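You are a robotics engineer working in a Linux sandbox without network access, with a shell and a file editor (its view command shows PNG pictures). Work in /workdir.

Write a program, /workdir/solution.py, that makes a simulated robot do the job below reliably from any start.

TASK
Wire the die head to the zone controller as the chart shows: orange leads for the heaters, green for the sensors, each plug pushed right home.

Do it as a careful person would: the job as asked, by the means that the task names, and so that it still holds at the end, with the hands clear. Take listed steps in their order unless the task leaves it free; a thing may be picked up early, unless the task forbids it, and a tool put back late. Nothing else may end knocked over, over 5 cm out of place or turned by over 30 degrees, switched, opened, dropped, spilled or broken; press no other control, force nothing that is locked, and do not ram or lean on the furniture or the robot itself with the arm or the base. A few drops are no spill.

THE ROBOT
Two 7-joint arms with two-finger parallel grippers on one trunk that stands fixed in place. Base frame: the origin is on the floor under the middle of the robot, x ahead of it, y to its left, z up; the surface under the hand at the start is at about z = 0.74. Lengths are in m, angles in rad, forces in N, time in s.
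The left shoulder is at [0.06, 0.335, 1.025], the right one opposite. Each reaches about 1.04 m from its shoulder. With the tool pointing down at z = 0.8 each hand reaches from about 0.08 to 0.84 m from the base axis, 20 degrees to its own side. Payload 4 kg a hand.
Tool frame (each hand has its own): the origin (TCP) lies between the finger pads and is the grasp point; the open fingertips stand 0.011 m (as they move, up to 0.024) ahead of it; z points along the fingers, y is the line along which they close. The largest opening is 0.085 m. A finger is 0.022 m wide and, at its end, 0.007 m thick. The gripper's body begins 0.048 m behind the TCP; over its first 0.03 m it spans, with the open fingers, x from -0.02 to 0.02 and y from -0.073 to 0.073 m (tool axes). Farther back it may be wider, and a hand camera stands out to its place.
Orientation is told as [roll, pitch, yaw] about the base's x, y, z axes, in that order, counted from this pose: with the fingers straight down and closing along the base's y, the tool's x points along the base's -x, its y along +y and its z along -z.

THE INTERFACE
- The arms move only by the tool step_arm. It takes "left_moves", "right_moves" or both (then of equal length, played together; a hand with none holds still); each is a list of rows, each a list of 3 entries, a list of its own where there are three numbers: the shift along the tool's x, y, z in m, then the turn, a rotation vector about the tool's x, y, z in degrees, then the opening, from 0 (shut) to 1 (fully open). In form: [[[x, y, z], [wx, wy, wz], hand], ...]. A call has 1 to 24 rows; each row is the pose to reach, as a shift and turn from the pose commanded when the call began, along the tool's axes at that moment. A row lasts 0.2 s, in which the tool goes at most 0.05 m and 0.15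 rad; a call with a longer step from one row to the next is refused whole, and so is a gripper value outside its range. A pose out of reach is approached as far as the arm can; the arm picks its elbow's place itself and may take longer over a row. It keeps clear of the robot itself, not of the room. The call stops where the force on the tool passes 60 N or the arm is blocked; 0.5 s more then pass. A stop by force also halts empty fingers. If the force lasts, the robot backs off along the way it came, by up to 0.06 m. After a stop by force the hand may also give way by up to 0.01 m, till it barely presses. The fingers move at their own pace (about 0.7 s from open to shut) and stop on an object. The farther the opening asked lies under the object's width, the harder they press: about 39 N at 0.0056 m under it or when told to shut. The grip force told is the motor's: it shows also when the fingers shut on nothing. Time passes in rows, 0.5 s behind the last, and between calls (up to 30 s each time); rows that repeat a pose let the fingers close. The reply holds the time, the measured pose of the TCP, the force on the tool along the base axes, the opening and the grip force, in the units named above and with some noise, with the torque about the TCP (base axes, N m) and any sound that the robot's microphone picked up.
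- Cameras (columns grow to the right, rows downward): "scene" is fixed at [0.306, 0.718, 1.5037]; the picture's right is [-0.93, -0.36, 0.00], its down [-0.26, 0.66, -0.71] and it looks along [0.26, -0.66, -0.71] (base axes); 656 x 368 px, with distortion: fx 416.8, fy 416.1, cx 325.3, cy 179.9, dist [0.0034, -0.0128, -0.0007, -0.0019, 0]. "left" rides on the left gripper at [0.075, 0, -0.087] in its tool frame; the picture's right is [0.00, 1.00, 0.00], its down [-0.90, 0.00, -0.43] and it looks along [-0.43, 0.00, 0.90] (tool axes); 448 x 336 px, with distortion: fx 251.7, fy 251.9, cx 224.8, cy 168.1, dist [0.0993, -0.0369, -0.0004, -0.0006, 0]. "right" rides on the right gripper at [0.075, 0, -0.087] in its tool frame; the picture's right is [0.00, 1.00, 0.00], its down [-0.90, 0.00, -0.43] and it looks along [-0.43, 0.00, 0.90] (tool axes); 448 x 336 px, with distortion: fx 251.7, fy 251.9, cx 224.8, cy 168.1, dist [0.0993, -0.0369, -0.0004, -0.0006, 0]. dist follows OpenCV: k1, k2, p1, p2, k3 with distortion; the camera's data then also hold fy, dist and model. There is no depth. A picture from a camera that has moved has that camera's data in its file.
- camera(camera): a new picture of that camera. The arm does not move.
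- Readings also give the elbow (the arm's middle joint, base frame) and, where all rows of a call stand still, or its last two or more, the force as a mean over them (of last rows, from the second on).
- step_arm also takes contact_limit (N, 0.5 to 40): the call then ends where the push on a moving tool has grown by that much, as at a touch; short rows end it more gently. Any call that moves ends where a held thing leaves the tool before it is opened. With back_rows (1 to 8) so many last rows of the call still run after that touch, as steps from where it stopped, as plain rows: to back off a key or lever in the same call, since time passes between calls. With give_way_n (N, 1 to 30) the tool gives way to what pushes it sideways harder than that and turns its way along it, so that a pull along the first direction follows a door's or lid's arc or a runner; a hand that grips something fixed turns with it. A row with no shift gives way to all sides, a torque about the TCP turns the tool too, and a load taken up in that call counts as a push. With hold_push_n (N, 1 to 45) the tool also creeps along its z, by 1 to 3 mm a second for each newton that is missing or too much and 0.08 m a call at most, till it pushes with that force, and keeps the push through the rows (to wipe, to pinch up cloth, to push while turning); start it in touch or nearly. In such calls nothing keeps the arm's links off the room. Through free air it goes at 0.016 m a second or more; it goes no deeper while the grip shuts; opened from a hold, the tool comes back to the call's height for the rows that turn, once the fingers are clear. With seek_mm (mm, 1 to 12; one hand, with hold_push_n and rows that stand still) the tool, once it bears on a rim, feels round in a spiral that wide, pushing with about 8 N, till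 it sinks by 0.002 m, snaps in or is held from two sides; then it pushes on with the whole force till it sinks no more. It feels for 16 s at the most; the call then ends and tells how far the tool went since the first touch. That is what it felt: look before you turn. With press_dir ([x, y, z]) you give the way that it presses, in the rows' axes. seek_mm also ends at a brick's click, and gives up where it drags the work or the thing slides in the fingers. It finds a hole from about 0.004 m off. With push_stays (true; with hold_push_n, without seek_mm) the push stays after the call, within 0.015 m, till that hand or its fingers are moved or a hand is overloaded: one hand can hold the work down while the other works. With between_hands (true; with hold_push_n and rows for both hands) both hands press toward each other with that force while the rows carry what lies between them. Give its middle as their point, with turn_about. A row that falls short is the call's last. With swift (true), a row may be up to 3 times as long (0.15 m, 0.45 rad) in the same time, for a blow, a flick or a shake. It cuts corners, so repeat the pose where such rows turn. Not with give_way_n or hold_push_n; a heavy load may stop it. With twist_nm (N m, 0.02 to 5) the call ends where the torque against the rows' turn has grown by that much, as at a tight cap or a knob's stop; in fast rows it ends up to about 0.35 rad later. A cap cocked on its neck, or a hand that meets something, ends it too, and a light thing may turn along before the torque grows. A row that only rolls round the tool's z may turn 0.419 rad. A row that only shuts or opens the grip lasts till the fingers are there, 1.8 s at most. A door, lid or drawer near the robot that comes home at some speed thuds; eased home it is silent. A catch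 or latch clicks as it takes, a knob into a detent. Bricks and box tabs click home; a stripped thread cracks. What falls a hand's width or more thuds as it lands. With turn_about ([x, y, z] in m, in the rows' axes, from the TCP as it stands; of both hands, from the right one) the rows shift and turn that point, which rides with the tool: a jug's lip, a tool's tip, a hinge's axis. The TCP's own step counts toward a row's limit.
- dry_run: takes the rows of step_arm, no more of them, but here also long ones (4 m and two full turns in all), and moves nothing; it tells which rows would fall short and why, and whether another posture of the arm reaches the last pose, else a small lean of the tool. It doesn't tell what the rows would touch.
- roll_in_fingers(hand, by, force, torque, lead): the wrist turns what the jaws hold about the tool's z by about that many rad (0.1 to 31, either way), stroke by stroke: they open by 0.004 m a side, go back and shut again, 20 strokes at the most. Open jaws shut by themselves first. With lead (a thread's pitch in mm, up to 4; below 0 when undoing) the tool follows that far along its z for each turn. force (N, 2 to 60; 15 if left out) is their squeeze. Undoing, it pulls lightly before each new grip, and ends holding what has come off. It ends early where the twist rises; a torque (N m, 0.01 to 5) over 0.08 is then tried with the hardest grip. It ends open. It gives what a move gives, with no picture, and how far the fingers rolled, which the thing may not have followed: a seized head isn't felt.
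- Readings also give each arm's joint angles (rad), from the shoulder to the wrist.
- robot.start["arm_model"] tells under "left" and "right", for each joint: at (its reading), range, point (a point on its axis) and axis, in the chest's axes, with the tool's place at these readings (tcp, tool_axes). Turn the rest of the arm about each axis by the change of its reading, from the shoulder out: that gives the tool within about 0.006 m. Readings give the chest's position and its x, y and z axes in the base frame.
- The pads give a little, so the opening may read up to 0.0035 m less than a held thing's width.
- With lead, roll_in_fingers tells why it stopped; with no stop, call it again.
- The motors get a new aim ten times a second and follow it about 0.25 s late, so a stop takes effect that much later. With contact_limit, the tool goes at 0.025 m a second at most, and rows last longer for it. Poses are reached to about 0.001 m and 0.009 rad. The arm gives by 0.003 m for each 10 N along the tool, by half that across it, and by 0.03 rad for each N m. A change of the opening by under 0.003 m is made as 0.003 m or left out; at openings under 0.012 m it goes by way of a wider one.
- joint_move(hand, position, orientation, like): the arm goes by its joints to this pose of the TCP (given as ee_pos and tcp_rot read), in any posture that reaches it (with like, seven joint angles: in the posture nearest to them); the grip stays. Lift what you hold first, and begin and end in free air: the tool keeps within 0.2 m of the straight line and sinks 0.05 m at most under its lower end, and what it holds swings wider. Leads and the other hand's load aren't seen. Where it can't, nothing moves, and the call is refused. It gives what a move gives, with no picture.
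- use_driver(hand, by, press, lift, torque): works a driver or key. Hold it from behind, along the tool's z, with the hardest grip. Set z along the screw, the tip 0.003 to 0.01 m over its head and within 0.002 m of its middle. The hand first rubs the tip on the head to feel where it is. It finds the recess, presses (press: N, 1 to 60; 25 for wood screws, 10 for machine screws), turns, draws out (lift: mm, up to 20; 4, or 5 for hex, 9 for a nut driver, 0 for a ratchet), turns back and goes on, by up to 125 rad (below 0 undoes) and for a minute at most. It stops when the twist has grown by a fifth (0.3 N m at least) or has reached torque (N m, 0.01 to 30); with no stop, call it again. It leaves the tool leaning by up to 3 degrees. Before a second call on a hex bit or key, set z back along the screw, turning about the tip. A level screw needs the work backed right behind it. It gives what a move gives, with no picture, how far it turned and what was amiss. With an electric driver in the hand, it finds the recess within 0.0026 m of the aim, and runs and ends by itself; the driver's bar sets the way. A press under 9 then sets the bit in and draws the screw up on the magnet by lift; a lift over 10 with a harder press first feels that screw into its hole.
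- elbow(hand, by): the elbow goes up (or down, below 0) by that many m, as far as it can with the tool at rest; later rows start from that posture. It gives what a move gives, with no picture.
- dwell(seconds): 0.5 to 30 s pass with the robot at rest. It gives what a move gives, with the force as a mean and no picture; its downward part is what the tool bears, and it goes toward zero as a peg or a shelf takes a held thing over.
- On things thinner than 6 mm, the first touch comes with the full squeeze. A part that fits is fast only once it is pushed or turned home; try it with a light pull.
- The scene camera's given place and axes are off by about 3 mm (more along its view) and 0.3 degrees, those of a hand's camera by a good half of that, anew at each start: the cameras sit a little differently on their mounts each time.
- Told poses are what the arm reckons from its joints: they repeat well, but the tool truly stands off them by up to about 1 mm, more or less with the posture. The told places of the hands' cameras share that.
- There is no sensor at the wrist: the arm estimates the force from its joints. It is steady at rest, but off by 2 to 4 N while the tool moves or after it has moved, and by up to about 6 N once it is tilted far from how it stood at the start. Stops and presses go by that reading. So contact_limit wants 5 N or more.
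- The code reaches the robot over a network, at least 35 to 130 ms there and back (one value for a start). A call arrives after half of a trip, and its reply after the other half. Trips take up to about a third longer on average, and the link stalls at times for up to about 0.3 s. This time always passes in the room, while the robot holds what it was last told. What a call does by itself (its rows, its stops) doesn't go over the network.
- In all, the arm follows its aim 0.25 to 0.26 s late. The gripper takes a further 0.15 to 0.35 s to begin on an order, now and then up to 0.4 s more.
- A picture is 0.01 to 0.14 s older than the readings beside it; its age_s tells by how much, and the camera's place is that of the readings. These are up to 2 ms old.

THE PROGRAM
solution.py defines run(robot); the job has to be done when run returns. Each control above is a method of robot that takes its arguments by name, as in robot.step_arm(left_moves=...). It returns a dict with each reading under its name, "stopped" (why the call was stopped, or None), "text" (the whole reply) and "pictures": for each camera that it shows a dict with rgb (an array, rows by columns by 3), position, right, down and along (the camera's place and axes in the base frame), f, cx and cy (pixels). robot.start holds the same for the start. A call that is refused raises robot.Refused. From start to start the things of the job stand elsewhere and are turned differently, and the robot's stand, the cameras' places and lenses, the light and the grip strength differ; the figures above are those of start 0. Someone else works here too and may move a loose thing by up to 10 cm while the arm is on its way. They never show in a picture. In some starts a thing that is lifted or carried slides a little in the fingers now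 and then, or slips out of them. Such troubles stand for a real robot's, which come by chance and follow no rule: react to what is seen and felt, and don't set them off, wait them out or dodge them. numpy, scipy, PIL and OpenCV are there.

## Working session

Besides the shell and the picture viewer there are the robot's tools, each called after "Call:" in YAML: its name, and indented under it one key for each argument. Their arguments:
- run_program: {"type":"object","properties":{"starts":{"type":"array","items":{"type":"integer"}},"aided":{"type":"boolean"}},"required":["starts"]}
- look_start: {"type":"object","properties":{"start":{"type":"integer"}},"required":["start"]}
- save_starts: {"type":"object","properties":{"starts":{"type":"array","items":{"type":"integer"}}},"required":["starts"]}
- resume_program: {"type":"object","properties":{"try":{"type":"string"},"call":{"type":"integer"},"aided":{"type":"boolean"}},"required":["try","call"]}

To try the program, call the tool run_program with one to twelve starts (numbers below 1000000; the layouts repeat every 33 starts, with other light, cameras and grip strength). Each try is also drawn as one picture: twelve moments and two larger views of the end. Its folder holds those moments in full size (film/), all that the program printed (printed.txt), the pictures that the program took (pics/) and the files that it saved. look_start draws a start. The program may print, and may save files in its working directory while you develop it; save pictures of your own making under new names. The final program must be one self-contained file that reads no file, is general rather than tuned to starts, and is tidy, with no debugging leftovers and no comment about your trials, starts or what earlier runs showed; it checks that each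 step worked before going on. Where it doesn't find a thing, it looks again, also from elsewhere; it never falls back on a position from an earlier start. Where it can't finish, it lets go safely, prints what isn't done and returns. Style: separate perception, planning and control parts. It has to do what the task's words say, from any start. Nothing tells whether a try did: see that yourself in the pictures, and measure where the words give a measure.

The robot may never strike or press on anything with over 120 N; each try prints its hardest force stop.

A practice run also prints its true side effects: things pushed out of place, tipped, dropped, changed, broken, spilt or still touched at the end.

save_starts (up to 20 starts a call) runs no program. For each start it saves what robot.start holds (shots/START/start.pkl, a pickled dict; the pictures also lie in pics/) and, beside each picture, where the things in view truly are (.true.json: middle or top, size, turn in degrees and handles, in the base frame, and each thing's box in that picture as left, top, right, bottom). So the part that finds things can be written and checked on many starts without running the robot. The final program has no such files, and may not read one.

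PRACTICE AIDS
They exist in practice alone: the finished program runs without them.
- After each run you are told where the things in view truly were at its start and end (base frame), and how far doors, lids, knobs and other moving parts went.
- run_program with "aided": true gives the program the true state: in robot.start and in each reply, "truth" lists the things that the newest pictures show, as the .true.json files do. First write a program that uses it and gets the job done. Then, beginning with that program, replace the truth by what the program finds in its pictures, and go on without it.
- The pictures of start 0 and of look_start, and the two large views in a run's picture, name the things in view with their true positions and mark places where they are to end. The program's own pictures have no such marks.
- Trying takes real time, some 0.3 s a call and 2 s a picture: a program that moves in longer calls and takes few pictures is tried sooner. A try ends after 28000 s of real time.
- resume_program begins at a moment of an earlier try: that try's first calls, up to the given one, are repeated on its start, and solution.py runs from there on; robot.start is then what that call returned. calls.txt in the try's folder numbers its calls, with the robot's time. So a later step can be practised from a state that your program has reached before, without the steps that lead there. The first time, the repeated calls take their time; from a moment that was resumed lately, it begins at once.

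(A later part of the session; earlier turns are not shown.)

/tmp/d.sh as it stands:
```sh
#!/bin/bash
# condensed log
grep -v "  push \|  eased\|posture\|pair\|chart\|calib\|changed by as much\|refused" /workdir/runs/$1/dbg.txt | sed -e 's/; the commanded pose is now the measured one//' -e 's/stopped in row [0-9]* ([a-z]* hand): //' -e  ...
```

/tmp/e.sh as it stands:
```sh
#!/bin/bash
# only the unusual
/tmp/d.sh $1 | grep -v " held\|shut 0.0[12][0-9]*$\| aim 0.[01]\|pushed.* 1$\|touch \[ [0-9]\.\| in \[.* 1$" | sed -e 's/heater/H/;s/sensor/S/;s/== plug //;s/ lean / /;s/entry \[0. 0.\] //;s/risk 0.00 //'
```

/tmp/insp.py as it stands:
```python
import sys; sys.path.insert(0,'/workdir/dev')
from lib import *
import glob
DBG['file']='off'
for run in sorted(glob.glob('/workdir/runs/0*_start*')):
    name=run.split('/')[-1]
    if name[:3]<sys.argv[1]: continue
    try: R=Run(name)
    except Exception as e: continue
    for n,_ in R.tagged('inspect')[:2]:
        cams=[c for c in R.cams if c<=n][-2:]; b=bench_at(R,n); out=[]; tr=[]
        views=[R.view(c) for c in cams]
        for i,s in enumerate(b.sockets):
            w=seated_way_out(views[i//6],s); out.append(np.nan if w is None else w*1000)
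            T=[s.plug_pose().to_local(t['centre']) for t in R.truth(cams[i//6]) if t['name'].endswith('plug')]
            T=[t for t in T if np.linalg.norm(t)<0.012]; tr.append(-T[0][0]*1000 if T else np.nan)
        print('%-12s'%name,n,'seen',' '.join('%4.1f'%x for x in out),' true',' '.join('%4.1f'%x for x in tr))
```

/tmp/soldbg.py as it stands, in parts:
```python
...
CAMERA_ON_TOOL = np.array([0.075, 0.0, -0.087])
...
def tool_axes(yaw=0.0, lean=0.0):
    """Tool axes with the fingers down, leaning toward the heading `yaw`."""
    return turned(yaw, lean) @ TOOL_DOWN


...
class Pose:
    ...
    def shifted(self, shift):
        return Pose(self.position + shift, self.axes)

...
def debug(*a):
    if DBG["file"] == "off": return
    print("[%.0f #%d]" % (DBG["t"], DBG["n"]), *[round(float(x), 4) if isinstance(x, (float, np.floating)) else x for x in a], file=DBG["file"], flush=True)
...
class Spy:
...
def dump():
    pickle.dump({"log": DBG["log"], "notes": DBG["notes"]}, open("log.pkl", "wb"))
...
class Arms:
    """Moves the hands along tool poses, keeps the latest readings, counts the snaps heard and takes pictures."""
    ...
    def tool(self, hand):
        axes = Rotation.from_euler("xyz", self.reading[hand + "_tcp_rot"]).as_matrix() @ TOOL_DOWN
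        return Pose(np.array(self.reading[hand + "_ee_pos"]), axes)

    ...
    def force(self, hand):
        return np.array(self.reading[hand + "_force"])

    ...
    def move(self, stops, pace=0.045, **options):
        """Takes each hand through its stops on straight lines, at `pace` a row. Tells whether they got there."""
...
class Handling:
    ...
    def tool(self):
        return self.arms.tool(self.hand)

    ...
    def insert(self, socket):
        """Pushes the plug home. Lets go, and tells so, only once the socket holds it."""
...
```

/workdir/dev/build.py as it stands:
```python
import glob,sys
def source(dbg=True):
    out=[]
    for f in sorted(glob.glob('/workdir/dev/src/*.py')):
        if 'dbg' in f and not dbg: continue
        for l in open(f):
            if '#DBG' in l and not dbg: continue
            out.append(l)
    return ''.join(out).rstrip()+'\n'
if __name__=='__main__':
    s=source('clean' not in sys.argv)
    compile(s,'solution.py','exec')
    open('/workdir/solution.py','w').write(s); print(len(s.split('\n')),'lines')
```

```bash
cd /workdir; for r in 11 17 39; do echo "=== $r"; /tmp/e.sh 015_start$r | cut -c1-140; done
```

```text
=== 11
#30 3 H [-0.124 0.112] 8 -> 2 left 12 cost 0.52
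#67 5 H [-0.113 0.024] 7 -> 6 right 12 cost -3.02
#103 1 H [-0.097 -0.229] 27 -> 10 right 12 cost 0.63
#139 4 H [-0.133 -0.149] 17 -> [-0.315 -0.206] left 3 CORD cost -1.69
#146 shut 0.0027
#161 moved 4 [-0.27 -0.194 ] [-0.28 -0.17] 44 0.10 
#161 4 H [-0.281 -0.176] 44 -> 4 left 12 cost -2.94
#197 9 S [-0.054 -0.106] 11 -> 11 right 12 cost 1.87
#233 11 S [-0.071 -0.022] 13 -> 5 right 22 entry [-30. -45.] risk 0.37 cost -2.18
#275 0 H [-0.054 0.234] -8 -> 8 left 12 risk 0.05 cost 3.59
#312 moved 2 [-0.04 0.32] [-0.07 0.29] 59 0.04 
#312 moved 6 [-0.13 0.25] [-0.10 0.19] 15 0.13 
#312 2 H [-0.072 0.294] 59 -> 0 left 12 cost -2.96
#349 6 S [-0.104 0.199] 14 -> [-0.294 0.223] right 3 CORD cost 2.44
#356 shut 0.0027
#371 moved 6 [-0.21 0.18] [-0.20 0.19] -19 0.04 
#371 6 S [-0.205 0.197] -19 -> 1 right 33 cost 0.85
#411 8 S [-0.101 0.171] 27 -> [-0.313 0.138] right 22 CORD risk 0.56 cost 0.73
#414 FAILED
#424 8 S [-0.102 0.171] 27 -> 9 right 12 entry [ 0. -45.] risk 2.00 cost 1.23
#444 touch [18.7 0.9 -4.7] [13. 0. -4.]
#445 SEEK 5 [12.6 6.3 -4.2] 0
#452 pushed [17.1 0.6 -8.3] [-8. -2. -1.] 0
#463 pushed [5.1 0.1 0.4] [-4. -2. 1.] 0
#464 pushed [0. 0. 0.] [-3. -3. 1.] 0
#466 in [-4.7 0.9 -0.1] 0
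#470 THUMB S socket 2 of the die head 5.0 [-0.5 -0.2 0. ] 0.0109
#474 pushed [13.7 -0.5 -0.3] [-0. 1. -1.] 0
#487 EMPTY S socket 2 of the die head [(0.0), (0.0), (0.0), (0.0)]
#487 moved 8 [-0.01 -0.183 ] [-0.02 -0.19] -45 0.04 
#487 10 S [-0.034 -0.356] -65 -> [-0.049 -0.36 ] right 0 PIN risk 0.30 cost 2.00
#513 moved 10 [-0.075 -0.36 ] [-0.06 -0.38] -42 0.04 
#513 10 S [-0.062 -0.383] -42 -> [-0.119 -0.45 ] right 0 PIN risk 0.30 cost 2.48
#539 moved 10 [-0.145 -0.45 ] [-0.14 -0.43] -42 0.04 
#539 7 S [-0.079 -0.426] -51 -> 7 right 12 cost 0.56
#576 moved 10 [-0.14 -0.43] [-0.14 -0.39] -52 0.04 
#576 10 S [-0.147 -0.397] -52 -> 3 right 12 cost -2.54
#614 8 S [-0.024 -0.192] -40 -> [-0.26 0.103] right 3 CORD risk 1.00 cost 2.85
#621 shut 0.0015
#636 moved 8 [-0.16 -0.04] [-0.11 -0.03] 0 0.12 
#636 8 S [-0.111 -0.033] 0 -> 9 right 12 risk 2.00 cost 1.15
#649 TUG [ -0.2 -2.9 -11.2]
#653 FAILED
#663 8 S [-0.11 -0.034] -2 -> [-0.301 -0.025] left 3 CORD risk 1.00 cost 1.78
#670 shut 0.0027
#672 TUG [ 2.6 -0.3 2.6]
#673 TUG [ 2. -0.1 2.6]
#674 TUG [ 3.8 -0.8 0.6]
#677 FAILED
#687 moved 8 [-0.11 -0.034] [-0.13 -0.041 ] -11 0.11 
#687 8 S [-0.139 -0.041] -11 -> [-0.281 0.027] right 3 entry [-30. 0.] CORD risk 0.15 cost 0.74
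#695 shut 0.0027
#711 moved 8 [-0.19 0.01] [-0.18 -0.01] -10 0.11 
#711 8 S [-0.186 -0.018] -10 -> [-0.311 0.061] right 3 entry [-30. 0.] CORD risk 0.15 cost 0.17
#719 shut 0.0032
#735 moved 8 [-0.27 0.041 ] [-0.277 0.02] -36 0.07 
#735 8 S [-0.277 0.029] -36 -> 9 right 12 cost -2.40
#782 THUMB S socket 3 of the controller 1.3 [-0.1 -0.3 -0.2] 0.0109
#788 pushed [ 4.6 0.6 -0.3] [-20. 3. 1.] 0
=== 17
#30 11 S [-0.095 -0.025] -8 -> 3 left 12 cost 0.52
#66 10 S [-0.105 -0.11 ] -29 -> 7 right 12 cost -2.98
#82 touch [15.3 0.3 -0.8] [-3. 2. -4.]
#83 SEEK 5 [11.4 -0. -1.8] 0
#86 pushed [1.9 0.2 0.1] [-19. -2. 2.] 0
#96 touch [16.6 -0.4 -0.7] [-3. -0. -1.]
#97 SEEK 10 [ 9.7 -0.5 0.1] 0
#103 pushed [-0.7 0.7 -1.1] [-21. -0. 1.] 0
#112 FAILED
#122 10 S [-0.105 -0.11 ] -29 -> [-0.084 -0.15 ] right 0 PIN risk 0.30 cost -1.76
#148 10 S [-0.109 -0.144] -35 -> 7 right 12 cost -2.77
#165 touch [13.4 -0.1 -1. ] [-2. -2. -6.]
#166 SEEK 5 [ 7.7 -0.3 -0.7] 0
#170 pushed [-0.1 0.8 -0.5] [-20. -3. 3.] 0
#175 WIGGLE 21.0 [0. 0. 0.] [-19. -5. 4.]
#178 pushed [ 0.1 0. -0.3] [-21. -1. 3.] 0
#181 in [ 7.4 0.1 -1.2] 0
#185 THUMB S socket 1 of the die head 7.4 [ 0. 0.1 -0.5] 0.0109
#191 WIGGLE 21.0 [ 3.7 -0.7 -1.2] [-22. -2. 2.]
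#209 8 S [-0.049 0.259] -5 -> 1 left 12 cost 0.48
#245 9 S [-0.057 0.173] -5 -> 9 right 33 entry [-15. 0.] risk 0.07 cost -2.44
#283 4 H [-0.072 0.038] -9 -> 8 right 12 cost 0.50
#319 3 H [-0.107 0.31 ] -8 -> 6 left 12 cost 0.64
#357 moved 1 [-0.09 0.396 ] [-0.09 0.37] 77 0.03 
#357 1 H [-0.097 0.376] 77 -> 2 left 12 cost -2.89
#392 2 H [-0.054 -0.207] 9 -> 4 right 33 entry [-15. 0.] risk 0.07 cost 2.30
#412 touch [11. 0.2 -0.4] [-0. 2. -2.]
#433 moved 7 [-0.11 -0.307 ] [-0.11 -0.24] 30 0.08 
#433 5 H [-0.053 -0.297] -34 -> 10 right 12 cost -2.98
#468 6 S [-0.143 -0.22 ] 19 -> [-0.275 -0.24 ] right 3 CORD cost 2.01
#475 shut 0.0037
#490 6 S [-0.21 -0.239] -1 -> 5 left 22 entry [35. 0.] risk 0.18 cost 1.05
#509 touch [11. -0.3 -0.3] [-2. 2. -1.]
#510 SEEK 5 [ 4.4 -0.1 0.3] 0
#529 7 S [-0.113 -0.243] -42 -> 11 right 12 entry [ 0. -25.] risk 0.23 cost -2.53
#548 touch [12.7 0.1 -0.4] [-2. 1. 0.]
#549 SEEK 5 [ 5.7 -0.2 -0.6] 0
#567 0 H [-0.053 0.128] 9 -> [-0.291 0.183] right 22 CORD risk 1.84 cost 3.08
#574 shut 0.0031
#576 TUG [2.9 3.8 1.4]
#577 TUG [4.8 3.1 1.8]
#578 TUG [5.2 2.3 1.6]
#581 FAILED
#591 0 H [-0.06 0.133] 13 -> 0 left 33 entry [-15. 0.] risk 1.07 cost -0.30
#606 TUG [ 1.5 -1. -4.4]
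#607 TUG [ 2.7 -3.3 -6.7]
#612 FAILED
#622 moved 0 [-0.05 0.13] [-0.076 0.13] 14 0.06 
#622 0 H [-0.076 0.132] 14 -> 0 left 12 risk 1.00 cost 0.20
#635 TUG [ 2.1 -2.6 -3.9]
#636 TUG [ 1. -2.2 -4.8]
#637 TUG [ 1. -3.5 -5.3]
#642 FAILED
#652 0 H [-0.07 0.136] 23 -> 0 left 22 risk 1.00 cost 1.80
#694 inspect S socket 2 of the controller 3.9 0.13 0.80 [-5.5 2.1 -0.1] yaw -6 tilt 90
#698 THUMB S socket 2 of the controller 3.6 [-0.3 0.1 1.4] 0.0115
#705 WIGGLE 21.0 [ 6. -3. 1.9] [-21. 2. 3.]
#708 WIGGLE 27.0 [ 6.2 -2.8 2.3] [-26. 2. 4.]
#711 pushed [ 6.2 -3. 2.4] [-32. 2. 3.] 0
=== 39
#30 9 S [-0.12 0.155] -16 -> [-0.049 0.18 ] left 0 PIN risk 0.33 cost 1.61
#57 9 S [-0.072 0.179] -1 -> 7 right 12 cost 0.52
#60 FAILED
#71 11 S [-0.125 -0.028] 8 -> 7 left 12 cost 0.92
#86 touch [13.1 -0.2 -1.1] [-2. 0. -2.]
#87 SEEK 5 [ 7.6 -0.5 -0.1] 0
#93 pushed [-1.1 0.6 -1.4] [-19. 2. 1.] 0
#100 WIGGLE 21.0 [0. 0. 0.] [-20. 3. 3.]
#104 pushed [ 0.3 -0.2 0. ] [-23. 3. 3.] 0
#107 in [ 7.7 -0.2 -1.2] 0
#111 THUMB S socket 1 of the die head 7.7 [-0.6 0.1 -0. ] 0.0109
#118 WIGGLE 21.0 [ 5.1 -0.1 -0.7] [-20. 4. 1.]
#139 10 S [-0.134 0.055] 6 -> [-0.306 -0.116] left 3 CORD cost -0.91
#146 shut 0.0033
#162 moved 4 [-0.05 0.02] [-0.10 -0.00] 21 0.132 
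#162 moved 10 [-0.21 -0.04] [-0.24 -0.01] 60 0.16 
#162 10 S [-0.245 -0.011] 60 -> [-0.154 -0.09 ] right 0 entry [20. 0.] PIN risk 0.40 cost -1.21
#190 10 S [-0.179 -0.09 ] 1 -> 3 left 12 entry [-15. 0.] risk 0.07 cost -2.91
#231 8 S [-0.097 0.238] -16 -> 1 right 12 cost 0.57
#267 9 S [-0.072 0.179] 1 -> [-0.183 0.184] right 3 CORD cost -1.11
#274 shut 0.0026
#289 9 S [-0.142 0.176] -2 -> 9 right 12 cost -2.67
#327 4 H [-0.108 -0.004] 27 -> 8 left 12 entry [20. 0.] risk 0.10 cost 0.80
#369 0 H [-0.048 0.107] 5 -> [-0.261 0.125] right 3 entry [ 0. -45.] CORD risk 0.35 cost -0.80
#377 shut 0.0033
#380 TUG [ 3.7 -3.7 1.3]
#381 TUG [ 6.1 -4.8 2.4]
#385 FAILED
#396 moved 0 [-0.04 0.10] [-0.07 0.09] -1 0.107 
#396 0 H [-0.079 0.093] -1 -> 0 right 12 entry [ 0. -45.] risk 0.32 cost -2.06
#437 2 H [-0.098 -0.229] 30 -> 10 right 12 cost 1.25
#472 5 H [-0.14 -0.153] 31 -> 4 left 12 cost -2.97
#487 touch [7.5 0.2 0.1] [ 0. 1. -2.]
#508 3 H [0.035 0.344] -12 -> [-0.097 0.37 ] left 3 CORD cost 2.30
#515 shut 0.0033
#531 3 H [-0.035 0.355] -9 -> 2 left 12 cost 0.84
#567 1 H [0.055 0.426] 16 -> 6 left 12 cost -3.02
#604 6 S [ 0.058 -0.35 ] 2 -> [-0.101 -0.354] right 3 CORD cost 2.42
#611 shut 0.0017
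#626 6 S [-0.012 -0.347] 3 -> 11 right 12 cost 0.90
#662 7 S [ 0.059 -0.437] 5 -> 5 right 12 cost -3.05
#701 inspect S socket 1 of the controller 1.8 0.14 0.749 [-3.1 -1.3 -0.9] yaw 5 tilt 90
#705 THUMB S socket 1 of the controller 1.2 [-0.1 -0.3 1.1] 0.0112
#711 pushed [ 3.5 3.3 -0.4] [-20. -2. 2.] 0
```

```bash
cd /workdir; for r in 40 12; do echo "=== $r"; /tmp/e.sh 015_start$r | cut -c1-140; done; python3 /tmp/insp.py 015
```

```text
=== 40
#30 4 H [-0.129 0.117] -8 -> 4 right 12 cost 0.65
#65 5 H [-0.112 0.029] 3 -> 10 right 12 cost -3.03
#102 moved 11 [-0.10 0.15] [-0.10 0.11] 71 0.06 
#102 11 S [-0.107 0.113] 71 -> 7 left 12 entry [ 0. 25.] risk 0.23 cost 1.05
#142 9 S [-0.106 0.241] 56 -> 3 left 12 cost -2.90
#178 10 S [-0.104 -0.123] 7 -> 9 right 12 cost 0.46
#215 8 S [-0.113 -0.038] 9 -> 1 left 12 entry [-30. 45.] risk 0.37 cost -2.30
#227 TUG [-3.4 3.3 -8.4]
#230 FAILED
#240 8 S [-0.112 -0.035] 15 -> [-0.316 -0.2 ] left 22 CORD cost -0.89
#247 shut 0.0025
#262 moved 8 [-0.217 -0.12] [-0.21 -0.08] 55 0.038 
#262 8 S [-0.217 -0.081] 55 -> [-0.281 -0.172] left 3 CORD cost -1.03
#269 shut 0.0027
#284 moved 8 [-0.257 -0.13] [-0.23 -0.105 ] 62 0.03 
#284 8 S [-0.239 -0.105] 62 -> 1 left 12 cost -2.74
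#287 FAILED
#297 8 S [-0.239 -0.105] 63 -> 1 left 12 cost -1.24
#315 touch [13.3 -0.1 -0.1] [-1. -0. 1.]
#316 SEEK 5 [ 6.2 0.3 -0.2] 0
#335 3 H [-0.137 -0.196] 39 -> 6 left 12 cost 0.61
#370 moved 0 [-0.12 -0.27] [-0.11 -0.28] -35 0.03 
#370 0 H [-0.111 -0.284] -35 -> 2 left 12 cost -2.89
#404 6 S [-0.059 -0.334] -1 -> 11 right 12 cost 0.48
#439 7 S [-0.06 -0.42] -1 -> 5 right 12 cost -2.93
#454 touch [10.2 0.2 -0.5] [-3. 0. -2.]
#477 1 H [0.007 0.383] 22 -> [-0.119 0.335] left 3 CORD cost 1.95
#484 shut 0.0032
#499 1 H [-0.058 0.357] 22 -> 0 left 12 cost 0.49
#514 touch [10.4 0.4 -0.3] [-3. -2. -0.]
#535 2 H [-0.023 0.464] 21 -> 8 left 12 cost -2.94
=== 12
#30 10 S [-0.085 -0.119] 3 -> 7 right 12 cost 0.50
#65 8 S [-0.089 -0.033] 3 -> 3 left 12 cost -3.01
#101 2 H [-0.083 0.039] 21 -> 8 right 12 cost 0.49
#137 3 H [-0.114 0.121] 22 -> 0 left 12 entry [-30. 25.] risk 0.30 cost -2.43
#176 0 H [-0.136 -0.23 ] 20 -> 10 right 12 cost 0.80
#213 1 H [-0.165 -0.148] 21 -> 4 left 12 cost -2.93
#228 touch [11.2 0.1 -0. ] [-1. 1. -1.]
#229 SEEK 5 [ 5.1 -0.1 0. ] 0
#248 6 S [-0.064 -0.313] 28 -> 5 right 12 cost 0.54
#285 moved 7 [-0.02 -0.38] [-0.03 -0.36] -64 0.04 
#285 7 S [-0.033 -0.36 ] -64 -> [-0.049 -0.36 ] right 0 PIN risk 0.30 cost -1.83
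#311 moved 7 [-0.075 -0.36 ] [-0.08 -0.33] -65 0.039 
#311 7 S [-0.08 -0.337] -65 -> 11 right 12 cost -2.95
#346 11 S [-0.052 0.253] 10 -> 1 right 33 entry [-60. 0.] risk 0.30 cost 1.35
#390 9 S [-0.042 0.167] 5 -> [-0.288 0.074] left 3 entry [ 0. -45.] CORD risk 0.69 cost 0.26
#398 shut 0.0037
#401 TUG [4.5 2.9 1.6]
#402 TUG [6.5 3.4 1.9]
#407 FAILED
#408 ~ step_arm None pop
#418 EMPTY H socket 1 of the controller [(0.0566132), (0.0), (0.26859394)]
#418 moved 3 [-0.01 0.27] [-0.07 0.201 ] -18 0.08 
#418 moved 9 [-0.04 0.16] [-0.07 0.13] 1 0.09 
#418 9 S [-0.079 0.137] 1 -> 9 right 12 entry [-60. -45.] risk 0.47 cost -1.88
#459 moved 3 [-0.07 0.201 ] [-0.05 0.19] 26 0.14 
#459 3 H [-0.056 0.196] 26 -> [-0.23 0.117] left 3 entry [-30. 25.] CORD risk 0.30 cost -0.67
#466 shut 0.0
#482 moved 3 [-0.19 0.13] [-0.03 0.18] 12 0.11 
#482 3 H [-0.04 0.182] 12 -> [-0.223 0.127] left 3 entry [-30. 25.] CORD risk 0.30 cost -0.19
#489 shut 0.0
#505 moved 3 [-0.18 0.13] [-0.03 0.17] 9 0.12 
#505 3 H [-0.036 0.18 ] 9 -> [-0.263 0.102] left 3 entry [-30. 0.] CORD risk 0.50 cost 0.64
#513 shut 0.0033
#529 moved 3 [-0.22 0.10] [-0.20 0.12] 34 0.05 
#529 3 H [-0.205 0.128] 34 -> 0 left 12 entry [20. 0.] risk 1.09 cost -0.69
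#568 4 H [-0.082 0.332] -19 -> 2 left 12 cost 0.61
#603 5 H [-0.049 0.411] 25 -> 6 left 12 cost -2.94
#644 inspect H socket 2 of the die head 1.8 0.05 0.73 [-0.8 0.8 0.7] yaw -1 tilt 90
#648 THUMB H socket 2 of the die head 1.6 [-0.3 -0.2 0. ] 0.0111
#653 pushed [ 4.7 -0.1 -1. ] [-20. -1. 3.] 0
#671 inspect H socket 2 of the die head 1.5 0.04 0.72 [-0.8 0.8 -0.3] yaw -1 tilt 93
015_start0   577 seen -0.1  0.3  0.2  0.6  0.4  0.1  0.7  0.4  0.7  0.1  0.7 -0.0  true  0.1  0.1  0.0  0.0  0.0  nan -0.4 -0.6 -0.8 -1.0 -1.2  nan
015_start1   496 seen -0.1  0.2 -0.1 -0.3 -0.3 -1.1  0.4  0.3  0.3 -0.0  0.5  0.1  true -1.8 -1.8 -1.8 -1.7 -1.7  nan -0.3 -0.2 -0.1  0.0  0.2  nan
015_start10  605 seen -0.4  0.2  0.1  0.1  0.1  0.1  0.4  0.6  0.5  0.2  0.3 -0.1  true -1.7 -2.7 -1.6 -2.5 -1.4  nan -1.2 -1.2 -1.2 -1.1 -1.1  nan
015_start11  777 seen -0.2 -0.0 -0.2  0.1 -0.0  1.3 -0.0 -0.1  0.9 -0.1  0.2 -0.1  true  1.1 -0.0  0.9  nan  0.7  1.6  0.6  nan  1.7  0.7  0.8  0.8
015_start11  805 seen -0.1  0.2  0.1  0.2  0.3  0.3  0.2  0.2  0.8  0.0  0.1 -0.3  true  1.1 -0.0  0.9  nan  0.7  0.6  0.6  nan  1.7  0.7  0.8  0.8
015_start12  643 seen -0.1  0.5  0.4  0.4  0.4  0.2  0.4  0.1  1.8 -0.0  0.3  0.0  true -0.6 -0.6 -0.5 -0.5 -0.5  nan -0.3 -0.2  0.8 -0.1 -0.1  nan
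015_start12  670 seen -0.0  0.7  0.3  0.2  0.3  0.2  0.2  0.2  1.5  0.0  0.5  0.1  true -0.6 -0.6 -0.5 -0.5 -0.5  nan -0.3 -0.2  0.8 -0.1 -0.1  nan
015_start15  477 seen -0.2  0.1  0.1 -0.3 -0.1 -0.6  0.7  0.6  0.9  1.3  1.4  1.3  true  1.4  0.4  1.4  0.4  1.4  nan  1.3  1.4  1.4  1.5  1.5  nan
015_start17  693 seen  0.0  0.3  0.0  3.9  0.5  0.3  1.2  0.8  1.2  0.5  1.3  0.7  true  1.6  0.6  1.5  5.5  1.4  nan  1.1  1.0  0.9  0.8  0.7  nan
015_start17  728 seen -0.2  0.3  0.1  0.2 -0.0 -0.2  0.9  0.8  0.6  0.3  1.1  0.3  true  1.6  0.6  1.5  1.5  1.4  nan  1.1  1.0  0.9  0.8  0.7  nan
015_start35  549 seen -0.1 -0.0  0.1  0.2  0.5  0.0  0.6  0.4  0.5  0.2  0.8  0.2  true -0.8 -0.8 -0.7 -0.7 -0.7  nan -0.6 -0.7 -0.7 -0.8 -0.8  nan
015_start39  700 seen -0.5  1.8 -0.1  0.5  0.9  0.7 -0.0 -0.1  0.3  0.7  0.1 -0.5  true  1.0  3.1  1.3  1.5  1.6  nan  1.4  1.2  1.0  1.8  0.6  nan
015_start39  728 seen -1.1  0.0 -0.3  0.2  0.5 -0.0  0.1 -0.0  0.3  0.5  0.3 -0.2  true  1.0  1.1  1.3  1.5  1.6  nan  1.4  1.2  1.0  1.8  0.6  nan
015_start40  576 seen  0.6  0.9  0.5  0.2  0.3  0.0  0.5  1.4  0.6  0.1  0.6  0.1  true  1.6  0.6  1.5  1.4  1.4  nan  1.5  2.4  1.3  1.2  1.1  nan
015_start52  507 seen -0.0  0.1  0.2  0.2  0.4 -0.0  0.6  0.1  0.7  0.1  0.5 -0.0  true  1.4  1.4  1.4  1.3  1.3  nan  0.9  0.7  0.6  0.4  0.2  nan
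```

```bash
cd /workdir; python3 /tmp/c.py 015_start12 390 410; cat /tmp/c.py /tmp/exp.py /tmp/res.py; cat dev/lib.py
```

```text
--
390 camera
391 dry_run
392 518.4 l 10 {} [0.5538 0.1085 0.8529] err [ 1.4  0.7 -1. ] 0.007 F [-0.9, -1.3, 0.3] w 0.0178   
393 519.9 l 5 {} [0.5619 0.0642 0.7909] err [-0.1  0.5 -0.1] 0.002 F [-1.3, -0.8, -0.2] w 0.0178   
394 521.5 l 5 {'contact_limit': 9.0} [0.5631 0.0639 0.7718] err [0.1 0.1 0.8] 0.002 F [-0.4, -1.5, -0.2] w 0.0178   
395 524.1 l 10 {'contact_limit': 9.0} [0.5574 0.1084 0.7712] err [0.5 0.  0.2] 0.002 F [-0.3, -2.9, -1.3] w 0.0178   
396 525.2 l 3 {'contact_limit': 9.0} [0.5561 0.1083 0.7641] err [-0.8 -0.1  0.1] 0.007 F [-0.6, -1.2, 0.8] w 0.0178   
397 526.6 l 1 {} [0.556  0.1083 0.7641] err [-0.1  0.   0. ] 0.000 F [-1.0, -1.5, 0.2] w 0.0037   
398 527.4 l 1 {} [0.556  0.1083 0.7641] err [0. 0. 0.] 0.000 F [-1.0, -1.4, 0.2] w 0.0037   
399 528.3 l 2 {} [0.5568 0.1082 0.7686] err [-0.1 -0.2 -0.4] 0.002 F [-1.1, -1.9, -1.4] w 0.0033   
400 530.9 l 3 {'contact_limit': 8.0} [0.5629 0.064  0.7687] err [-0.1  0.2 -0.3] 0.002 F [-0.8, -1.0, 0.1] w 0.0033   
401 535.0 l 9 {'contact_limit': 8.0} [0.4927 0.0509 0.7752] err [117.   27.4  -5.8] 0.184 F [3.4, 1.0, 0.2] w 0.0033  stopped in row 4 (left hand): the force on the too [0.216, 0.906, -0.654, 1.627, -2.374, -0.848, -1.459]
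402 536.4 l 6 {'contact_limit': 8.0} [0.4881 0.0508 0.777 ] err [112.4  27.3  -4. ] 0.161 F [5.4, 1.5, 0.5] w 0.0033  stopped in row 1 (left hand): the force on the too [0.225, 0.892, -0.646, 1.642, -2.379, -0.84, -1.491]
403 539.2 l 11 {'contact_limit': 9.0} [0.5186 0.0782 0.764 ] err [-3.9 -1.4 -0.5] 0.008 F [-2.5, -1.1, 1.7] w 0.0033   
404 540.0 l 1 {} [0.5189 0.0783 0.764 ] err [0.3 0.1 0. ] 0.000 F [-2.1, -1.0, 1.3] w 0.0033   
405 541.1 l 1 {} [0.5192 0.0775 0.7642] err [ 0.3 -0.8  0.2] 0.002 F [-1.0, -3.2, 2.3] w 0.0152   
406 543.1 l 7 {} [0.4993 0.0838 0.8802] err [ 8.   6.9 -3.9] 0.021 F [15.5, 4.4, -9.3] w 0.0155   [0.077, 0.733, -0.782, 1.593, -2.492, -1.035, -1.265]
407 543.8 l 1 {} [0.499  0.0837 0.8803] err [-0.3 -0.1  0.1] 0.000 F [15.0, 4.1, -8.9] w 0.0155   
408 545.4 l 5 {} [0.4661 0.0838 1.0387] err [-5.7 -5.3  3.7] 0.022 F [-1.6, -0.8, 0.3] w 0.0152 pop  [-0.01, 0.564, -0.969, 1.361, -2.672, -1.435, -0.932]
409 546.2 l 1 {} [0.4663 0.0838 1.0384] err [ 0.2  0.  -0.3] 0.002 F [-1.5, -0.8, 0.3] w 0.0152   
410 548.3 l 8 {} [0.4721 0.0896 1.0349] err [ 0.3  0.5 -0.1] 0.002 F [-0.7, -0.1, -0.1] w 0.0851   
import sys; sys.path.insert(0,'/workdir/dev')
from lib import *
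r=Run(sys.argv[1]); A=list(map(int,sys.argv[2:]))
for a,b in zip(A[::2],A[1::2]):
  print('--')
  for n,name,kw,e in r.log:
    if a<=n<=b:
        if name!='step_arm': print(n,name); continue
        h='left' if 'left_moves' in kw else 'right'; m=kw[h+'_moves']
        p=r.state[n-1]; t0=tool_of(p,h); want=t0.times(Pose(np.array(m[-1][0]),Rotation.from_rotvec(m[-1][1],degrees=True).as_matrix())); t1=tool_of(e,h)
        print(n,'%.1f'%e['t'],h[0],len(m),{k:v for k,v in kw.items() if 'moves' not in k and k!='press_dir'},np.round(t1.position,4),'err',np.round((t1.position-want.position)*1000,1),'%.3f'%t1.angle(want),'F',e[h+'_force'],'w',e[h+'_width'],e.get('heard') or '',(e['stopped'] or '')[:50], e[h+'_joint angles'] if t1.angle(want)>0.02 else '')
import sys,subprocess
subprocess.run('cd /workdir; python3 dev/build.py',shell=True)
s=open('/workdir/solution.py').read()
s=s[:s.index('def run(robot):')]+open(sys.argv[1]).read()
open('/workdir/solution.py','w').write(s)
# res.py RUN n moves : builds a solution.py that goes on from the survey at call n of that run
import sys,subprocess,base64,pickle
sys.path.insert(0,'/workdir/dev')
subprocess.run('cd /workdir; python3 dev/build.py',shell=True)
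from lib import *
R=Run(sys.argv[1]); n,d=min(R.tagged('survey'),key=lambda s:abs(s[0]-int(sys.argv[2])))
import soldbg
tol=lambda x:[tol(y) for y in x] if isinstance(x,(list,tuple)) else x
state=dict(mounts={h:m.tolist() for h,m in R.mounts.items()},panels=[(p.pose.position.tolist(),p.pose.axes.tolist()) for p in R.panels],plugs=[(k.name,p.position.tolist(),p.axes.tolist(),s,q) for k,p,s,c,seen,q in d[1]])
s=open('/workdir/solution.py').read()
s=s.replace('def run(robot):','''STATE = %r
def restore(self):
    self.arms.mount_errors = {h: np.array(m) for h, m in STATE["mounts"].items()}
    panels = [Panel(Pose(np.array(p), np.array(a))) for p, a in STATE["panels"]]
    b = self.bench = Bench(panels, [(0, 1), (1, 0), (2, 2)])
    note("calib", [self.arms.mount_errors, [p.pose for p in panels]])
    b.plugs = [Plug(HEATER if k == "heater" else SENSOR, Pose(np.array(p), np.array(a))) for k, p, a, s, q in STATE["plugs"]]
    for plug, (k, p, a, s, q) in zip(b.plugs, STATE["plugs"]):
        plug.partner = b.plugs[q] if q is not None else None
        if s is not None: plug.socket = b.sockets[s]; plug.socket.plug = plug
Job.get_bearings = restore
Job.MOST_MOVES = %s


def run(robot):'''%(state,sys.argv[3]))
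open('/workdir/solution.py','w').write(s); print('resume at',n)
import sys; sys.path.insert(0,'/workdir/dev')
import build
open('/tmp/soldbg.py','w').write(build.source())
sys.path.insert(0,'/tmp')
from soldbg import *
from sheet import sheet
import pickle
def tool_of(st,c): return Pose(np.array(st[c+'_ee_pos']),Rotation.from_euler('xyz',st[c+'_tcp_rot']).as_matrix()@TOOL_DOWN)
def mkview(pic,c,st,m=np.zeros(6)): return View(pic,c,tool_of(st,c),st[c+'_width'],m)
def load5(s):
    L=pickle.load(open(f'/workdir/runs/005_start{s}/log.pkl','rb'))
    return [mkview(r['pictures'][c],c,r['state']) for c,r in L],L
def tplugs(truth):
    out=[]
    for t in truth:
        if t['name'].endswith('plug'):
            k=HEATER if 'orange' in t['name'] else SENSOR
            out.append((k,np.array(t['centre']),np.radians(t['yaw']+90),t))
    return out
def draw_plug(im,v,g,z,off=(0,0)):
    for part,col in zip([plug_body(g.kind),np.array([[-0.0138,0,0],[-0.0243,0,0]])],[(255,255,0),(0,255,255),(255,0,255)]):
        h=cv2.convexHull((((v.project(g.pose.to_base(part))-off+0.5)*z-0.5)*8).astype(np.int32))
        cv2.polylines(im,[h],True,col,1,cv2.LINE_AA,3)
def crop_plug(v,g,z=None,size=220,chan=None):
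    c=v.project(g.pose.position); r=int(0.04/g.pixel_size); z=size/(2*r)
    off=np.round(c).astype(int)-r
    src=v.rgb if chan is None else np.dstack([chan*255]*3)
    src=cv2.copyMakeBorder(src.astype(np.float32),400,400,400,400,cv2.BORDER_CONSTANT)
    im=np.clip(cv2.resize(src[off[1]+400:off[1]+400+2*r,off[0]+400:off[0]+400+2*r],(size,size),interpolation=cv2.INTER_LINEAR),0,255).astype(np.uint8)
    draw_plug(im,v,g,z,off)
    cv2.putText(im,'%.2f %.0f'%(g.misfit,np.degrees(wrapped(g.pose.yaw))),(3,14),0,0.5,(255,60,60),1)
    return im
from PIL import Image
def unplain(x):
    if isinstance(x,tuple) and x and isinstance(x[0],str) and x[0]=='pose': return Pose(x[1],x[2])
    if isinstance(x,str) and x in('heater','sensor'): return HEATER if x=='heater' else SENSOR
    if isinstance(x,(list,tuple)): return [unplain(y) for y in x]
    if isinstance(x,dict): return {k:unplain(y) for k,y in x.items()}
    return x
class Run:
    def __init__(s,name):
        s.dir='/workdir/runs/'+name; d=pickle.load(open(s.dir+'/log.pkl','rb'))
        s.log=d['log']; s.notes=[(n,t,unplain(pickle.loads(b))) for n,t,b in d['notes']]
        s.state={}; st=None; s.reply={}
        for n,name,kw,e in s.log:
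            if 'left_ee_pos' in e: st=e
            s.state[n]=st; s.reply[n]=e
        c=s.tagged('calib'); s.mounts=c[0][1][0] if c else dict.fromkeys(HANDS,np.zeros(6))
        s.panels=[Panel(p) for p in c[0][1][1]] if c else None
        s.cams=[n for n,name,kw,e in s.log if name=='camera']
    def tagged(s,tag): return [(n,d) for n,t,d in s.notes if t==tag]
    def rgb(s,n):
        import glob
        fs=sorted((f for f in glob.glob(s.dir+'/pics/*.png') if not f.split('/')[-1].startswith('000_')),key=lambda f:int(f.split('/')[-1].split('_')[0]))
        assert len(fs)==len(s.cams)
        return np.array(Image.open(fs[s.cams.index(n)]).convert('RGB'))
    def view(s,n):
        (c,p),=s.reply[n]['pictures'].items()
        return mkview(dict(p,rgb=s.rgb(n)),c,s.state[n],s.mounts[c])
    def truth(s,n): return s.reply[n]['truth']
def mosaic(views,mid,step=0.0015,z=0.745,x0=-0.38,x1=0.1,yw=0.56):
    g=plane_grid(np.r_[mid[:2],z],-heading(np.pi/2),-heading(0),np.arange(-yw,yw,step),np.arange(-x1,-x0,step))
    best=np.full(g.shape[:2],9.);out=np.zeros(g.shape,np.uint8)
    for v in views:
        d=np.linalg.norm(g-v.pose.position,axis=-1)+9*(~v.sees(g))
        im=np.dstack([v.sample(v.rgb[...,k],g) for k in range(3)])
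        out[d<best]=im[d<best]; best=np.minimum(best,d)
    return out
def bench_at(R,n):
    n,d=min(R.tagged('survey'),key=lambda s:abs(s[0]-n))
    b=Bench(R.panels,[(0,1),(1,0),(2,2)])
    for kind,pose,sock,cord,seen,partner in d[1]:
        p=Plug(kind,pose,cord=cord,is_seen=seen); b.plugs.append(p)
        if sock is not None: p.socket=b.sockets[sock]; p.socket.plug=p
    for p,e in zip(b.plugs,d[1]): p.partner=b.plugs[e[5]] if e[5] is not None else None
    b.cords=dict(zip(KINDS,d[2])); return b
def show_move(b,m):
    p=m.plug; g=m.grip
    return '%d%s%+.2f>%s%s%d%s%s(%.1f/%.1f)'%(b.plugs.index(p),p.kind.name[0],b.across(p.pose),b.sockets.index(m.socket) if m.socket else 'CORD'*g.is_on_cord+'PIN'*int(0.005<g.width<0.016 and not is_on_edge(p.pose))+str(b.middle.to_local(m.end.position)[:2].round(2)),m.hand[0],round(np.degrees(g.tool.lean)),'R'*int(abs(wrapped(g.tool.yaw+np.pi-p.pose.yaw))>2),(lambda e:'e%d,%d'%tuple(e) if e.any() else '')((turned(-g.tool.yaw-np.pi)@g.entry*1000).round()[:2]),g.risk,m.cost)
def rebench(R,n):
    n,d=min(R.tagged('survey'),key=lambda s:abs(s[0]-n))
    b=bench_at(R,n); V=[R.view(c) for c in [c for c in R.cams if c<=n][-d[0]:]]
    for v in V: b.hide_fixtures(v)
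    b.track_cords(V); return b,V
```

```bash
cd /workdir; for r in runs/01[0-5]_*; do n=$(basename $r); /tmp/d.sh $n 2>/dev/null | awk -v n=$n '/CORD/{l=$0; getline; if ($2=="shut" && $3+0<0.0012) {s=$0; getline; print n, s, "|", $0}}'; done | cut -c1-150; grep -c "pop" runs/01[0-5]*/dbg.txt | grep -v ":0"
```

```text
011_start13 #543 shut 0.0008 | #557 moved 3 [0.03 0.428 ] [0.001 0.40] 25 0.03 
011_start7 #458 shut 0.0 | #473 moved 9 [-0.22 0.11] [-0.12 0.16] 55 0.24 
011_start7 #499 shut 0.0 | #514 moved 9 [-0.21 0.12] [-0.12 0.17] 56 0.30 EDGE 
015_start12 #466 shut 0.0 | #482 moved 3 [-0.19 0.13] [-0.03 0.18] 12 0.11 
015_start12 #489 shut 0.0 | #505 moved 3 [-0.18 0.13] [-0.03 0.17] 9 0.12 
015_start16 #371 shut 0.0 | #387 moved 6 [-0.14 -0.046 ] [-0.14 0.07] 22 0.12 
runs/010_start4/dbg.txt:1
runs/012_start7/dbg.txt:1
runs/015_start12/dbg.txt:1
runs/015_start16/dbg.txt:2
```

```bash
cd /workdir; cat > /tmp/x1.py <<'EOF'
def run(robot):
    robot = Spy(robot)
    arms = Arms(robot)
    arms.asked_opening["left"] = 0.0155
    t = arms.tool("left")
    # right hand looks at the left fingers
    def look():
        arms.robot.camera(camera="scene"); arms.look("right")
    axes = tool_axes(np.radians(75), np.radians(40))
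    cam = np.array([0.47, -0.10, 0.93])
    arms.move({"right": [Pose(cam - axes @ CAMERA_ON_TOOL + (0, -0.1, 0.1), axes), Pose(cam - axes @ CAMERA_ON_TOOL, axes)]})
    look(); arms.look("left")
    idle = arms.force("left")
    for k in range(5):
        ok = arms.move({"left": [arms.tool("left").shifted((-0.004, 0, 0.025))]}, 0.025, contact_limit=6.0)
        debug(k, ok, arms.tool("left").position, arms.force("left") - idle)
        look()
        if not ok: break
    arms.look("left")
    dump()
EOF
python3 /tmp/exp.py /tmp/x1.py
```

```text
1923 lines
```

Call:
resume_program:
  try: "015_start12"
  call: 405
  aided: true

```text
start 12: the program ran to its end; ended at 546 s after 8 calls; force stops 1, the hardest at 60 N; side effects: dw heater1 lead is still touched; picture: runs/016_start12/film.png
truly, at the start (base frame, m): orange heater lead middle [0.46, 0.372, 0.743]; orange heater plug middle [0.613, 0.362, 0.749], turned -110.0 degrees; orange heater plug middle [0.583, 0.281, 0.749], turned -110.0 degrees; green sensor lead middle [0.471, 0.143, 0.743]; green sensor plug middle [0.613, 0.202, 0.747], turned -84.0 degrees; green sensor plug middle [0.623, 0.116, 0.747], turned -84.0 degrees; orange heater lead middle [0.428, -0.023, 0.743]; orange heater plug middle [0.551, 0.069, 0.749], turned -70.0 degrees; orange heater plug middle [0.582, -0.012, 0.749], turned -70.0 degrees; green sensor lead middle [0.431, -0.134, 0.743]; green sensor plug middle [0.577, -0.084, 0.747], turned -87.0 degrees; green sensor plug middle [0.581, -0.17, 0.747], turned -87.0 degrees; orange heater lead middle [0.376, -0.289, 0.743]; orange heater plug middle [0.5, -0.199, 0.749], turned -70.0 degrees; orange heater plug middle [0.529, -0.28, 0.749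], turned -70.0 degrees; green sensor lead middle [0.49, -0.468, 0.743]
truly, at the end (base frame, m): orange heater lead middle [0.46, 0.372, 0.743]; orange heater plug middle [0.613, 0.362, 0.749], turned -110.0 degrees; orange heater plug middle [0.583, 0.281, 0.749], turned -110.0 degrees; green sensor lead middle [0.477, 0.142, 0.753]; green sensor plug middle [0.652, 0.179, 0.79], turned -90.0 degrees; green sensor plug middle [0.585, 0.088, 0.747], turned -81.0 degrees; orange heater lead middle [0.55, 0.024, 0.77]; orange heater plug middle [0.65, 0.224, 0.79], turned -88.0 degrees; green sensor lead middle [0.535, 0.012, 0.762]; green sensor plug middle [0.652, 0.087, 0.79], turned -90.0 degrees; orange heater lead middle [0.529, -0.12, 0.763]; orange heater plug middle [0.652, 0.041, 0.79], turned -90.0 degrees; orange heater plug middle [0.652, -0.279, 0.79], turned -90.0 degrees; green sensor lead middle [0.53, -0.164, 0.763]; green sensor plug middle [0.652, -0.005, 0.79], turned -90.0 degrees; green sensor plug middle [0.652, -0.325, 0.79], turned -90.0 degrees
```

```bash
cd /workdir; cat runs/016_start12/dbg.txt; ls runs/016_start12/pics; cat runs/016_start12/calls.txt | tail -12; python3 - <<'EOF'
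import sys; sys.path.insert(0,'/workdir/dev')
import pickle
d=pickle.load(open('/workdir/runs/016_start12/log.pkl','rb'))
for n,name,kw,e in d['log']:
    print(n,name,e.get('left_ee_pos'),e.get('left_force'),e.get('right_ee_pos'),e.get('right_force'),e.get('stopped'))
EOF
```

```text
[545 #1]   ~ step_arm stopped in row 16 (right hand): the force on the tool passed its limit at 60 N (the readings are from after the stop) (hand on the other arm); the commanded pose is now the measured one None
[546 #5]   ~ step_arm stopped in row 1 (left hand): the force on the tool changed by as much as was asked (hand on the other arm); the commanded pose now lies on the row's line, as far along as the tool got None
[546 #5] 0 False [0.5182 0.0795 0.7654] [ 2.5  0.9 -1.2]
452_scene.json
452_scene.png
453_right.json
453_right.png
454_left.json
454_left.png
456_scene.json
456_scene.png
457_right.json
457_right.png
458_left.json
458_left.png
402 536.4 s step_arm
403 539.2 s step_arm
404 540.0 s step_arm
405 541.1 s step_arm
406 544.9 s step_arm
407 544.9 s camera
408 545.0 s camera
409 545.0 s camera
410 546.2 s step_arm
411 546.2 s camera
412 546.3 s camera
413 546.3 s camera
1 step_arm [0.5188, 0.0789, 0.7642] [-1.8, -1.9, 0.8] [0.4981, -0.0006, 0.9226] [-0.9, -1.7, 1.4] stopped in row 16 (right hand): the force on the tool passed its limit at 60 N (the readings are from after the stop) (hand on the other arm); the commanded pose is now the measured one
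2 camera None None None None None
3 camera None None None None None
4 camera None None None None None
5 step_arm [0.5182, 0.0795, 0.7654] [0.7, -1.0, -0.4] [0.4977, -0.0003, 0.9241] [-1.4, -0.9, 1.7] stopped in row 1 (left hand): the force on the tool changed by as much as was asked (hand on the other arm); the commanded pose now lies on the row's line, as far along as the tool got
6 camera None None None None None
7 camera None None None None None
8 camera None None None None None
```

```bash
cd /workdir; sed -i 's/axes = tool_axes(np.radians(75), np.radians(40))/axes = tool_axes(np.radians(70), np.radians(72))/; s/cam = np.array(\[0.47, -0.10, 0.93\])/cam = np.array([0.44, -0.16, 0.92])/; s/+ (0, -0.1, 0.1), axes/+ (0, -0.15, 0.1), axes/' /tmp/x1.py; python3 /tmp/exp.py /tmp/x1.py
```

```text
1923 lines
```

Call:
resume_program:
  try: "015_start12"
  call: 405
  aided: true

```text
start 12: the program ran to its end; ended at 555 s after 20 calls; force stops 0; side effects: dw heater1 lead is still touched; picture: runs/017_start12/film.png
truly, at the start (base frame, m): orange heater lead middle [0.46, 0.372, 0.743]; orange heater plug middle [0.613, 0.362, 0.749], turned -110.0 degrees; orange heater plug middle [0.583, 0.281, 0.749], turned -110.0 degrees; green sensor lead middle [0.471, 0.143, 0.743]; green sensor plug middle [0.613, 0.202, 0.747], turned -84.0 degrees; green sensor plug middle [0.623, 0.116, 0.747], turned -84.0 degrees; orange heater lead middle [0.428, -0.023, 0.743]; orange heater plug middle [0.551, 0.069, 0.749], turned -70.0 degrees; orange heater plug middle [0.582, -0.012, 0.749], turned -70.0 degrees; green sensor lead middle [0.431, -0.134, 0.743]; green sensor plug middle [0.577, -0.084, 0.747], turned -87.0 degrees; green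 sensor plug middle [0.581, -0.17, 0.747], turned -87.0 degrees; orange heater lead middle [0.376, -0.289, 0.743]; orange heater plug middle [0.5, -0.199, 0.749], turned -70.0 degrees; orange heater plug middle [0.529, -0.28, 0.749], turned -70.0 degrees; green sensor lead middle [0.49, -0.468, 0.743]
truly, at the end (base frame, m): orange heater lead middle [0.46, 0.372, 0.743]; orange heater plug middle [0.613, 0.362, 0.749], turned -110.0 degrees; orange heater plug middle [0.583, 0.281, 0.749], turned -110.0 degrees; green sensor lead middle [0.486, 0.156, 0.772]; green sensor plug middle [0.652, 0.179, 0.79], turned -90.0 degrees; green sensor plug middle [0.585, 0.088, 0.747], turned -81.0 degrees; orange heater lead middle [0.556, 0.031, 0.824]; orange heater plug middle [0.65, 0.222, 0.792], turned -81.0 degrees; orange heater plug middle [0.651, -0.185, 0.79], turned -97.0 degrees; green sensor lead middle [0.54, 0.013, 0.805]; green sensor plug middle [0.652, 0.087, 0.79], turned -90.0 degrees; green sensor plug middle [0.652, -0.141, 0.79], turned -90.0 degrees; orange heater lead middle [0.534, -0.115, 0.799]; orange heater plug middle [0.652, 0.041, 0.79], turned -90.0 degrees; orange heater plug middle [0.652, -0.279, 0.79], turned -90.0 degrees; green sensor lead middle [0.534, -0.159, 0.793]
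```

```bash
cd /workdir; cat runs/017_start12/dbg.txt | cut -c1-150; python3 - <<'EOF'
from PIL import Image
import glob
fs=sorted(glob.glob('/workdir/runs/017_start12/pics/*_right.png'))
print(fs)
ims=[Image.open(f).convert('RGB') for f in fs]
l=[Image.open(f).convert('RGB') for f in sorted(glob.glob('/workdir/runs/017_start12/pics/*_left.png'))]
sel=[ims[0],ims[2],ims[-2],ims[-1]]
W=Image.new('RGB',(3*600,2*450))
for i,im in enumerate(sel): W.paste(im.crop((110,60,410,285)).resize((600,450),Image.LANCZOS),((i%2)*600,(i//2)*450))
for i,im in enumerate(l): W.paste(im.resize((600,450),Image.LANCZOS),(1200,i*450))
W.save('/workdir/v/a.png')
EOF
```

```text
[548 #5] 0 True [0.5152 0.0785 0.7887] [ 0.7  2.1 -4.3]
[549 #8] 1 True [0.5114 0.0784 0.8136] [-0.1  1.5 -3.8]
[551 #11] 2 True [0.5076 0.0781 0.8382] [ 1.4  3.3 -5. ]
[553 #14] 3 True [0.5061 0.0798 0.8629] [ 6.1  3.8 -6.8]
[555 #17]   ~ step_arm stopped in row 2 (left hand): the force on the tool changed by as much as was asked; the commanded pose now lies on the row's l
[555 #17] 4 False [0.5082 0.0822 0.8762] [ 4.   3.  -7.9]
['/workdir/runs/017_start12/pics/454_right.png', '/workdir/runs/017_start12/pics/458_right.png', '/workdir/runs/017_start12/pics/461_right.png', '/workdir/runs/017_start12/pics/464_right.png', '/workdir/runs/017_start12/pics/467_right.png', '/workdir/runs/017_start12/pics/470_right.png']
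```

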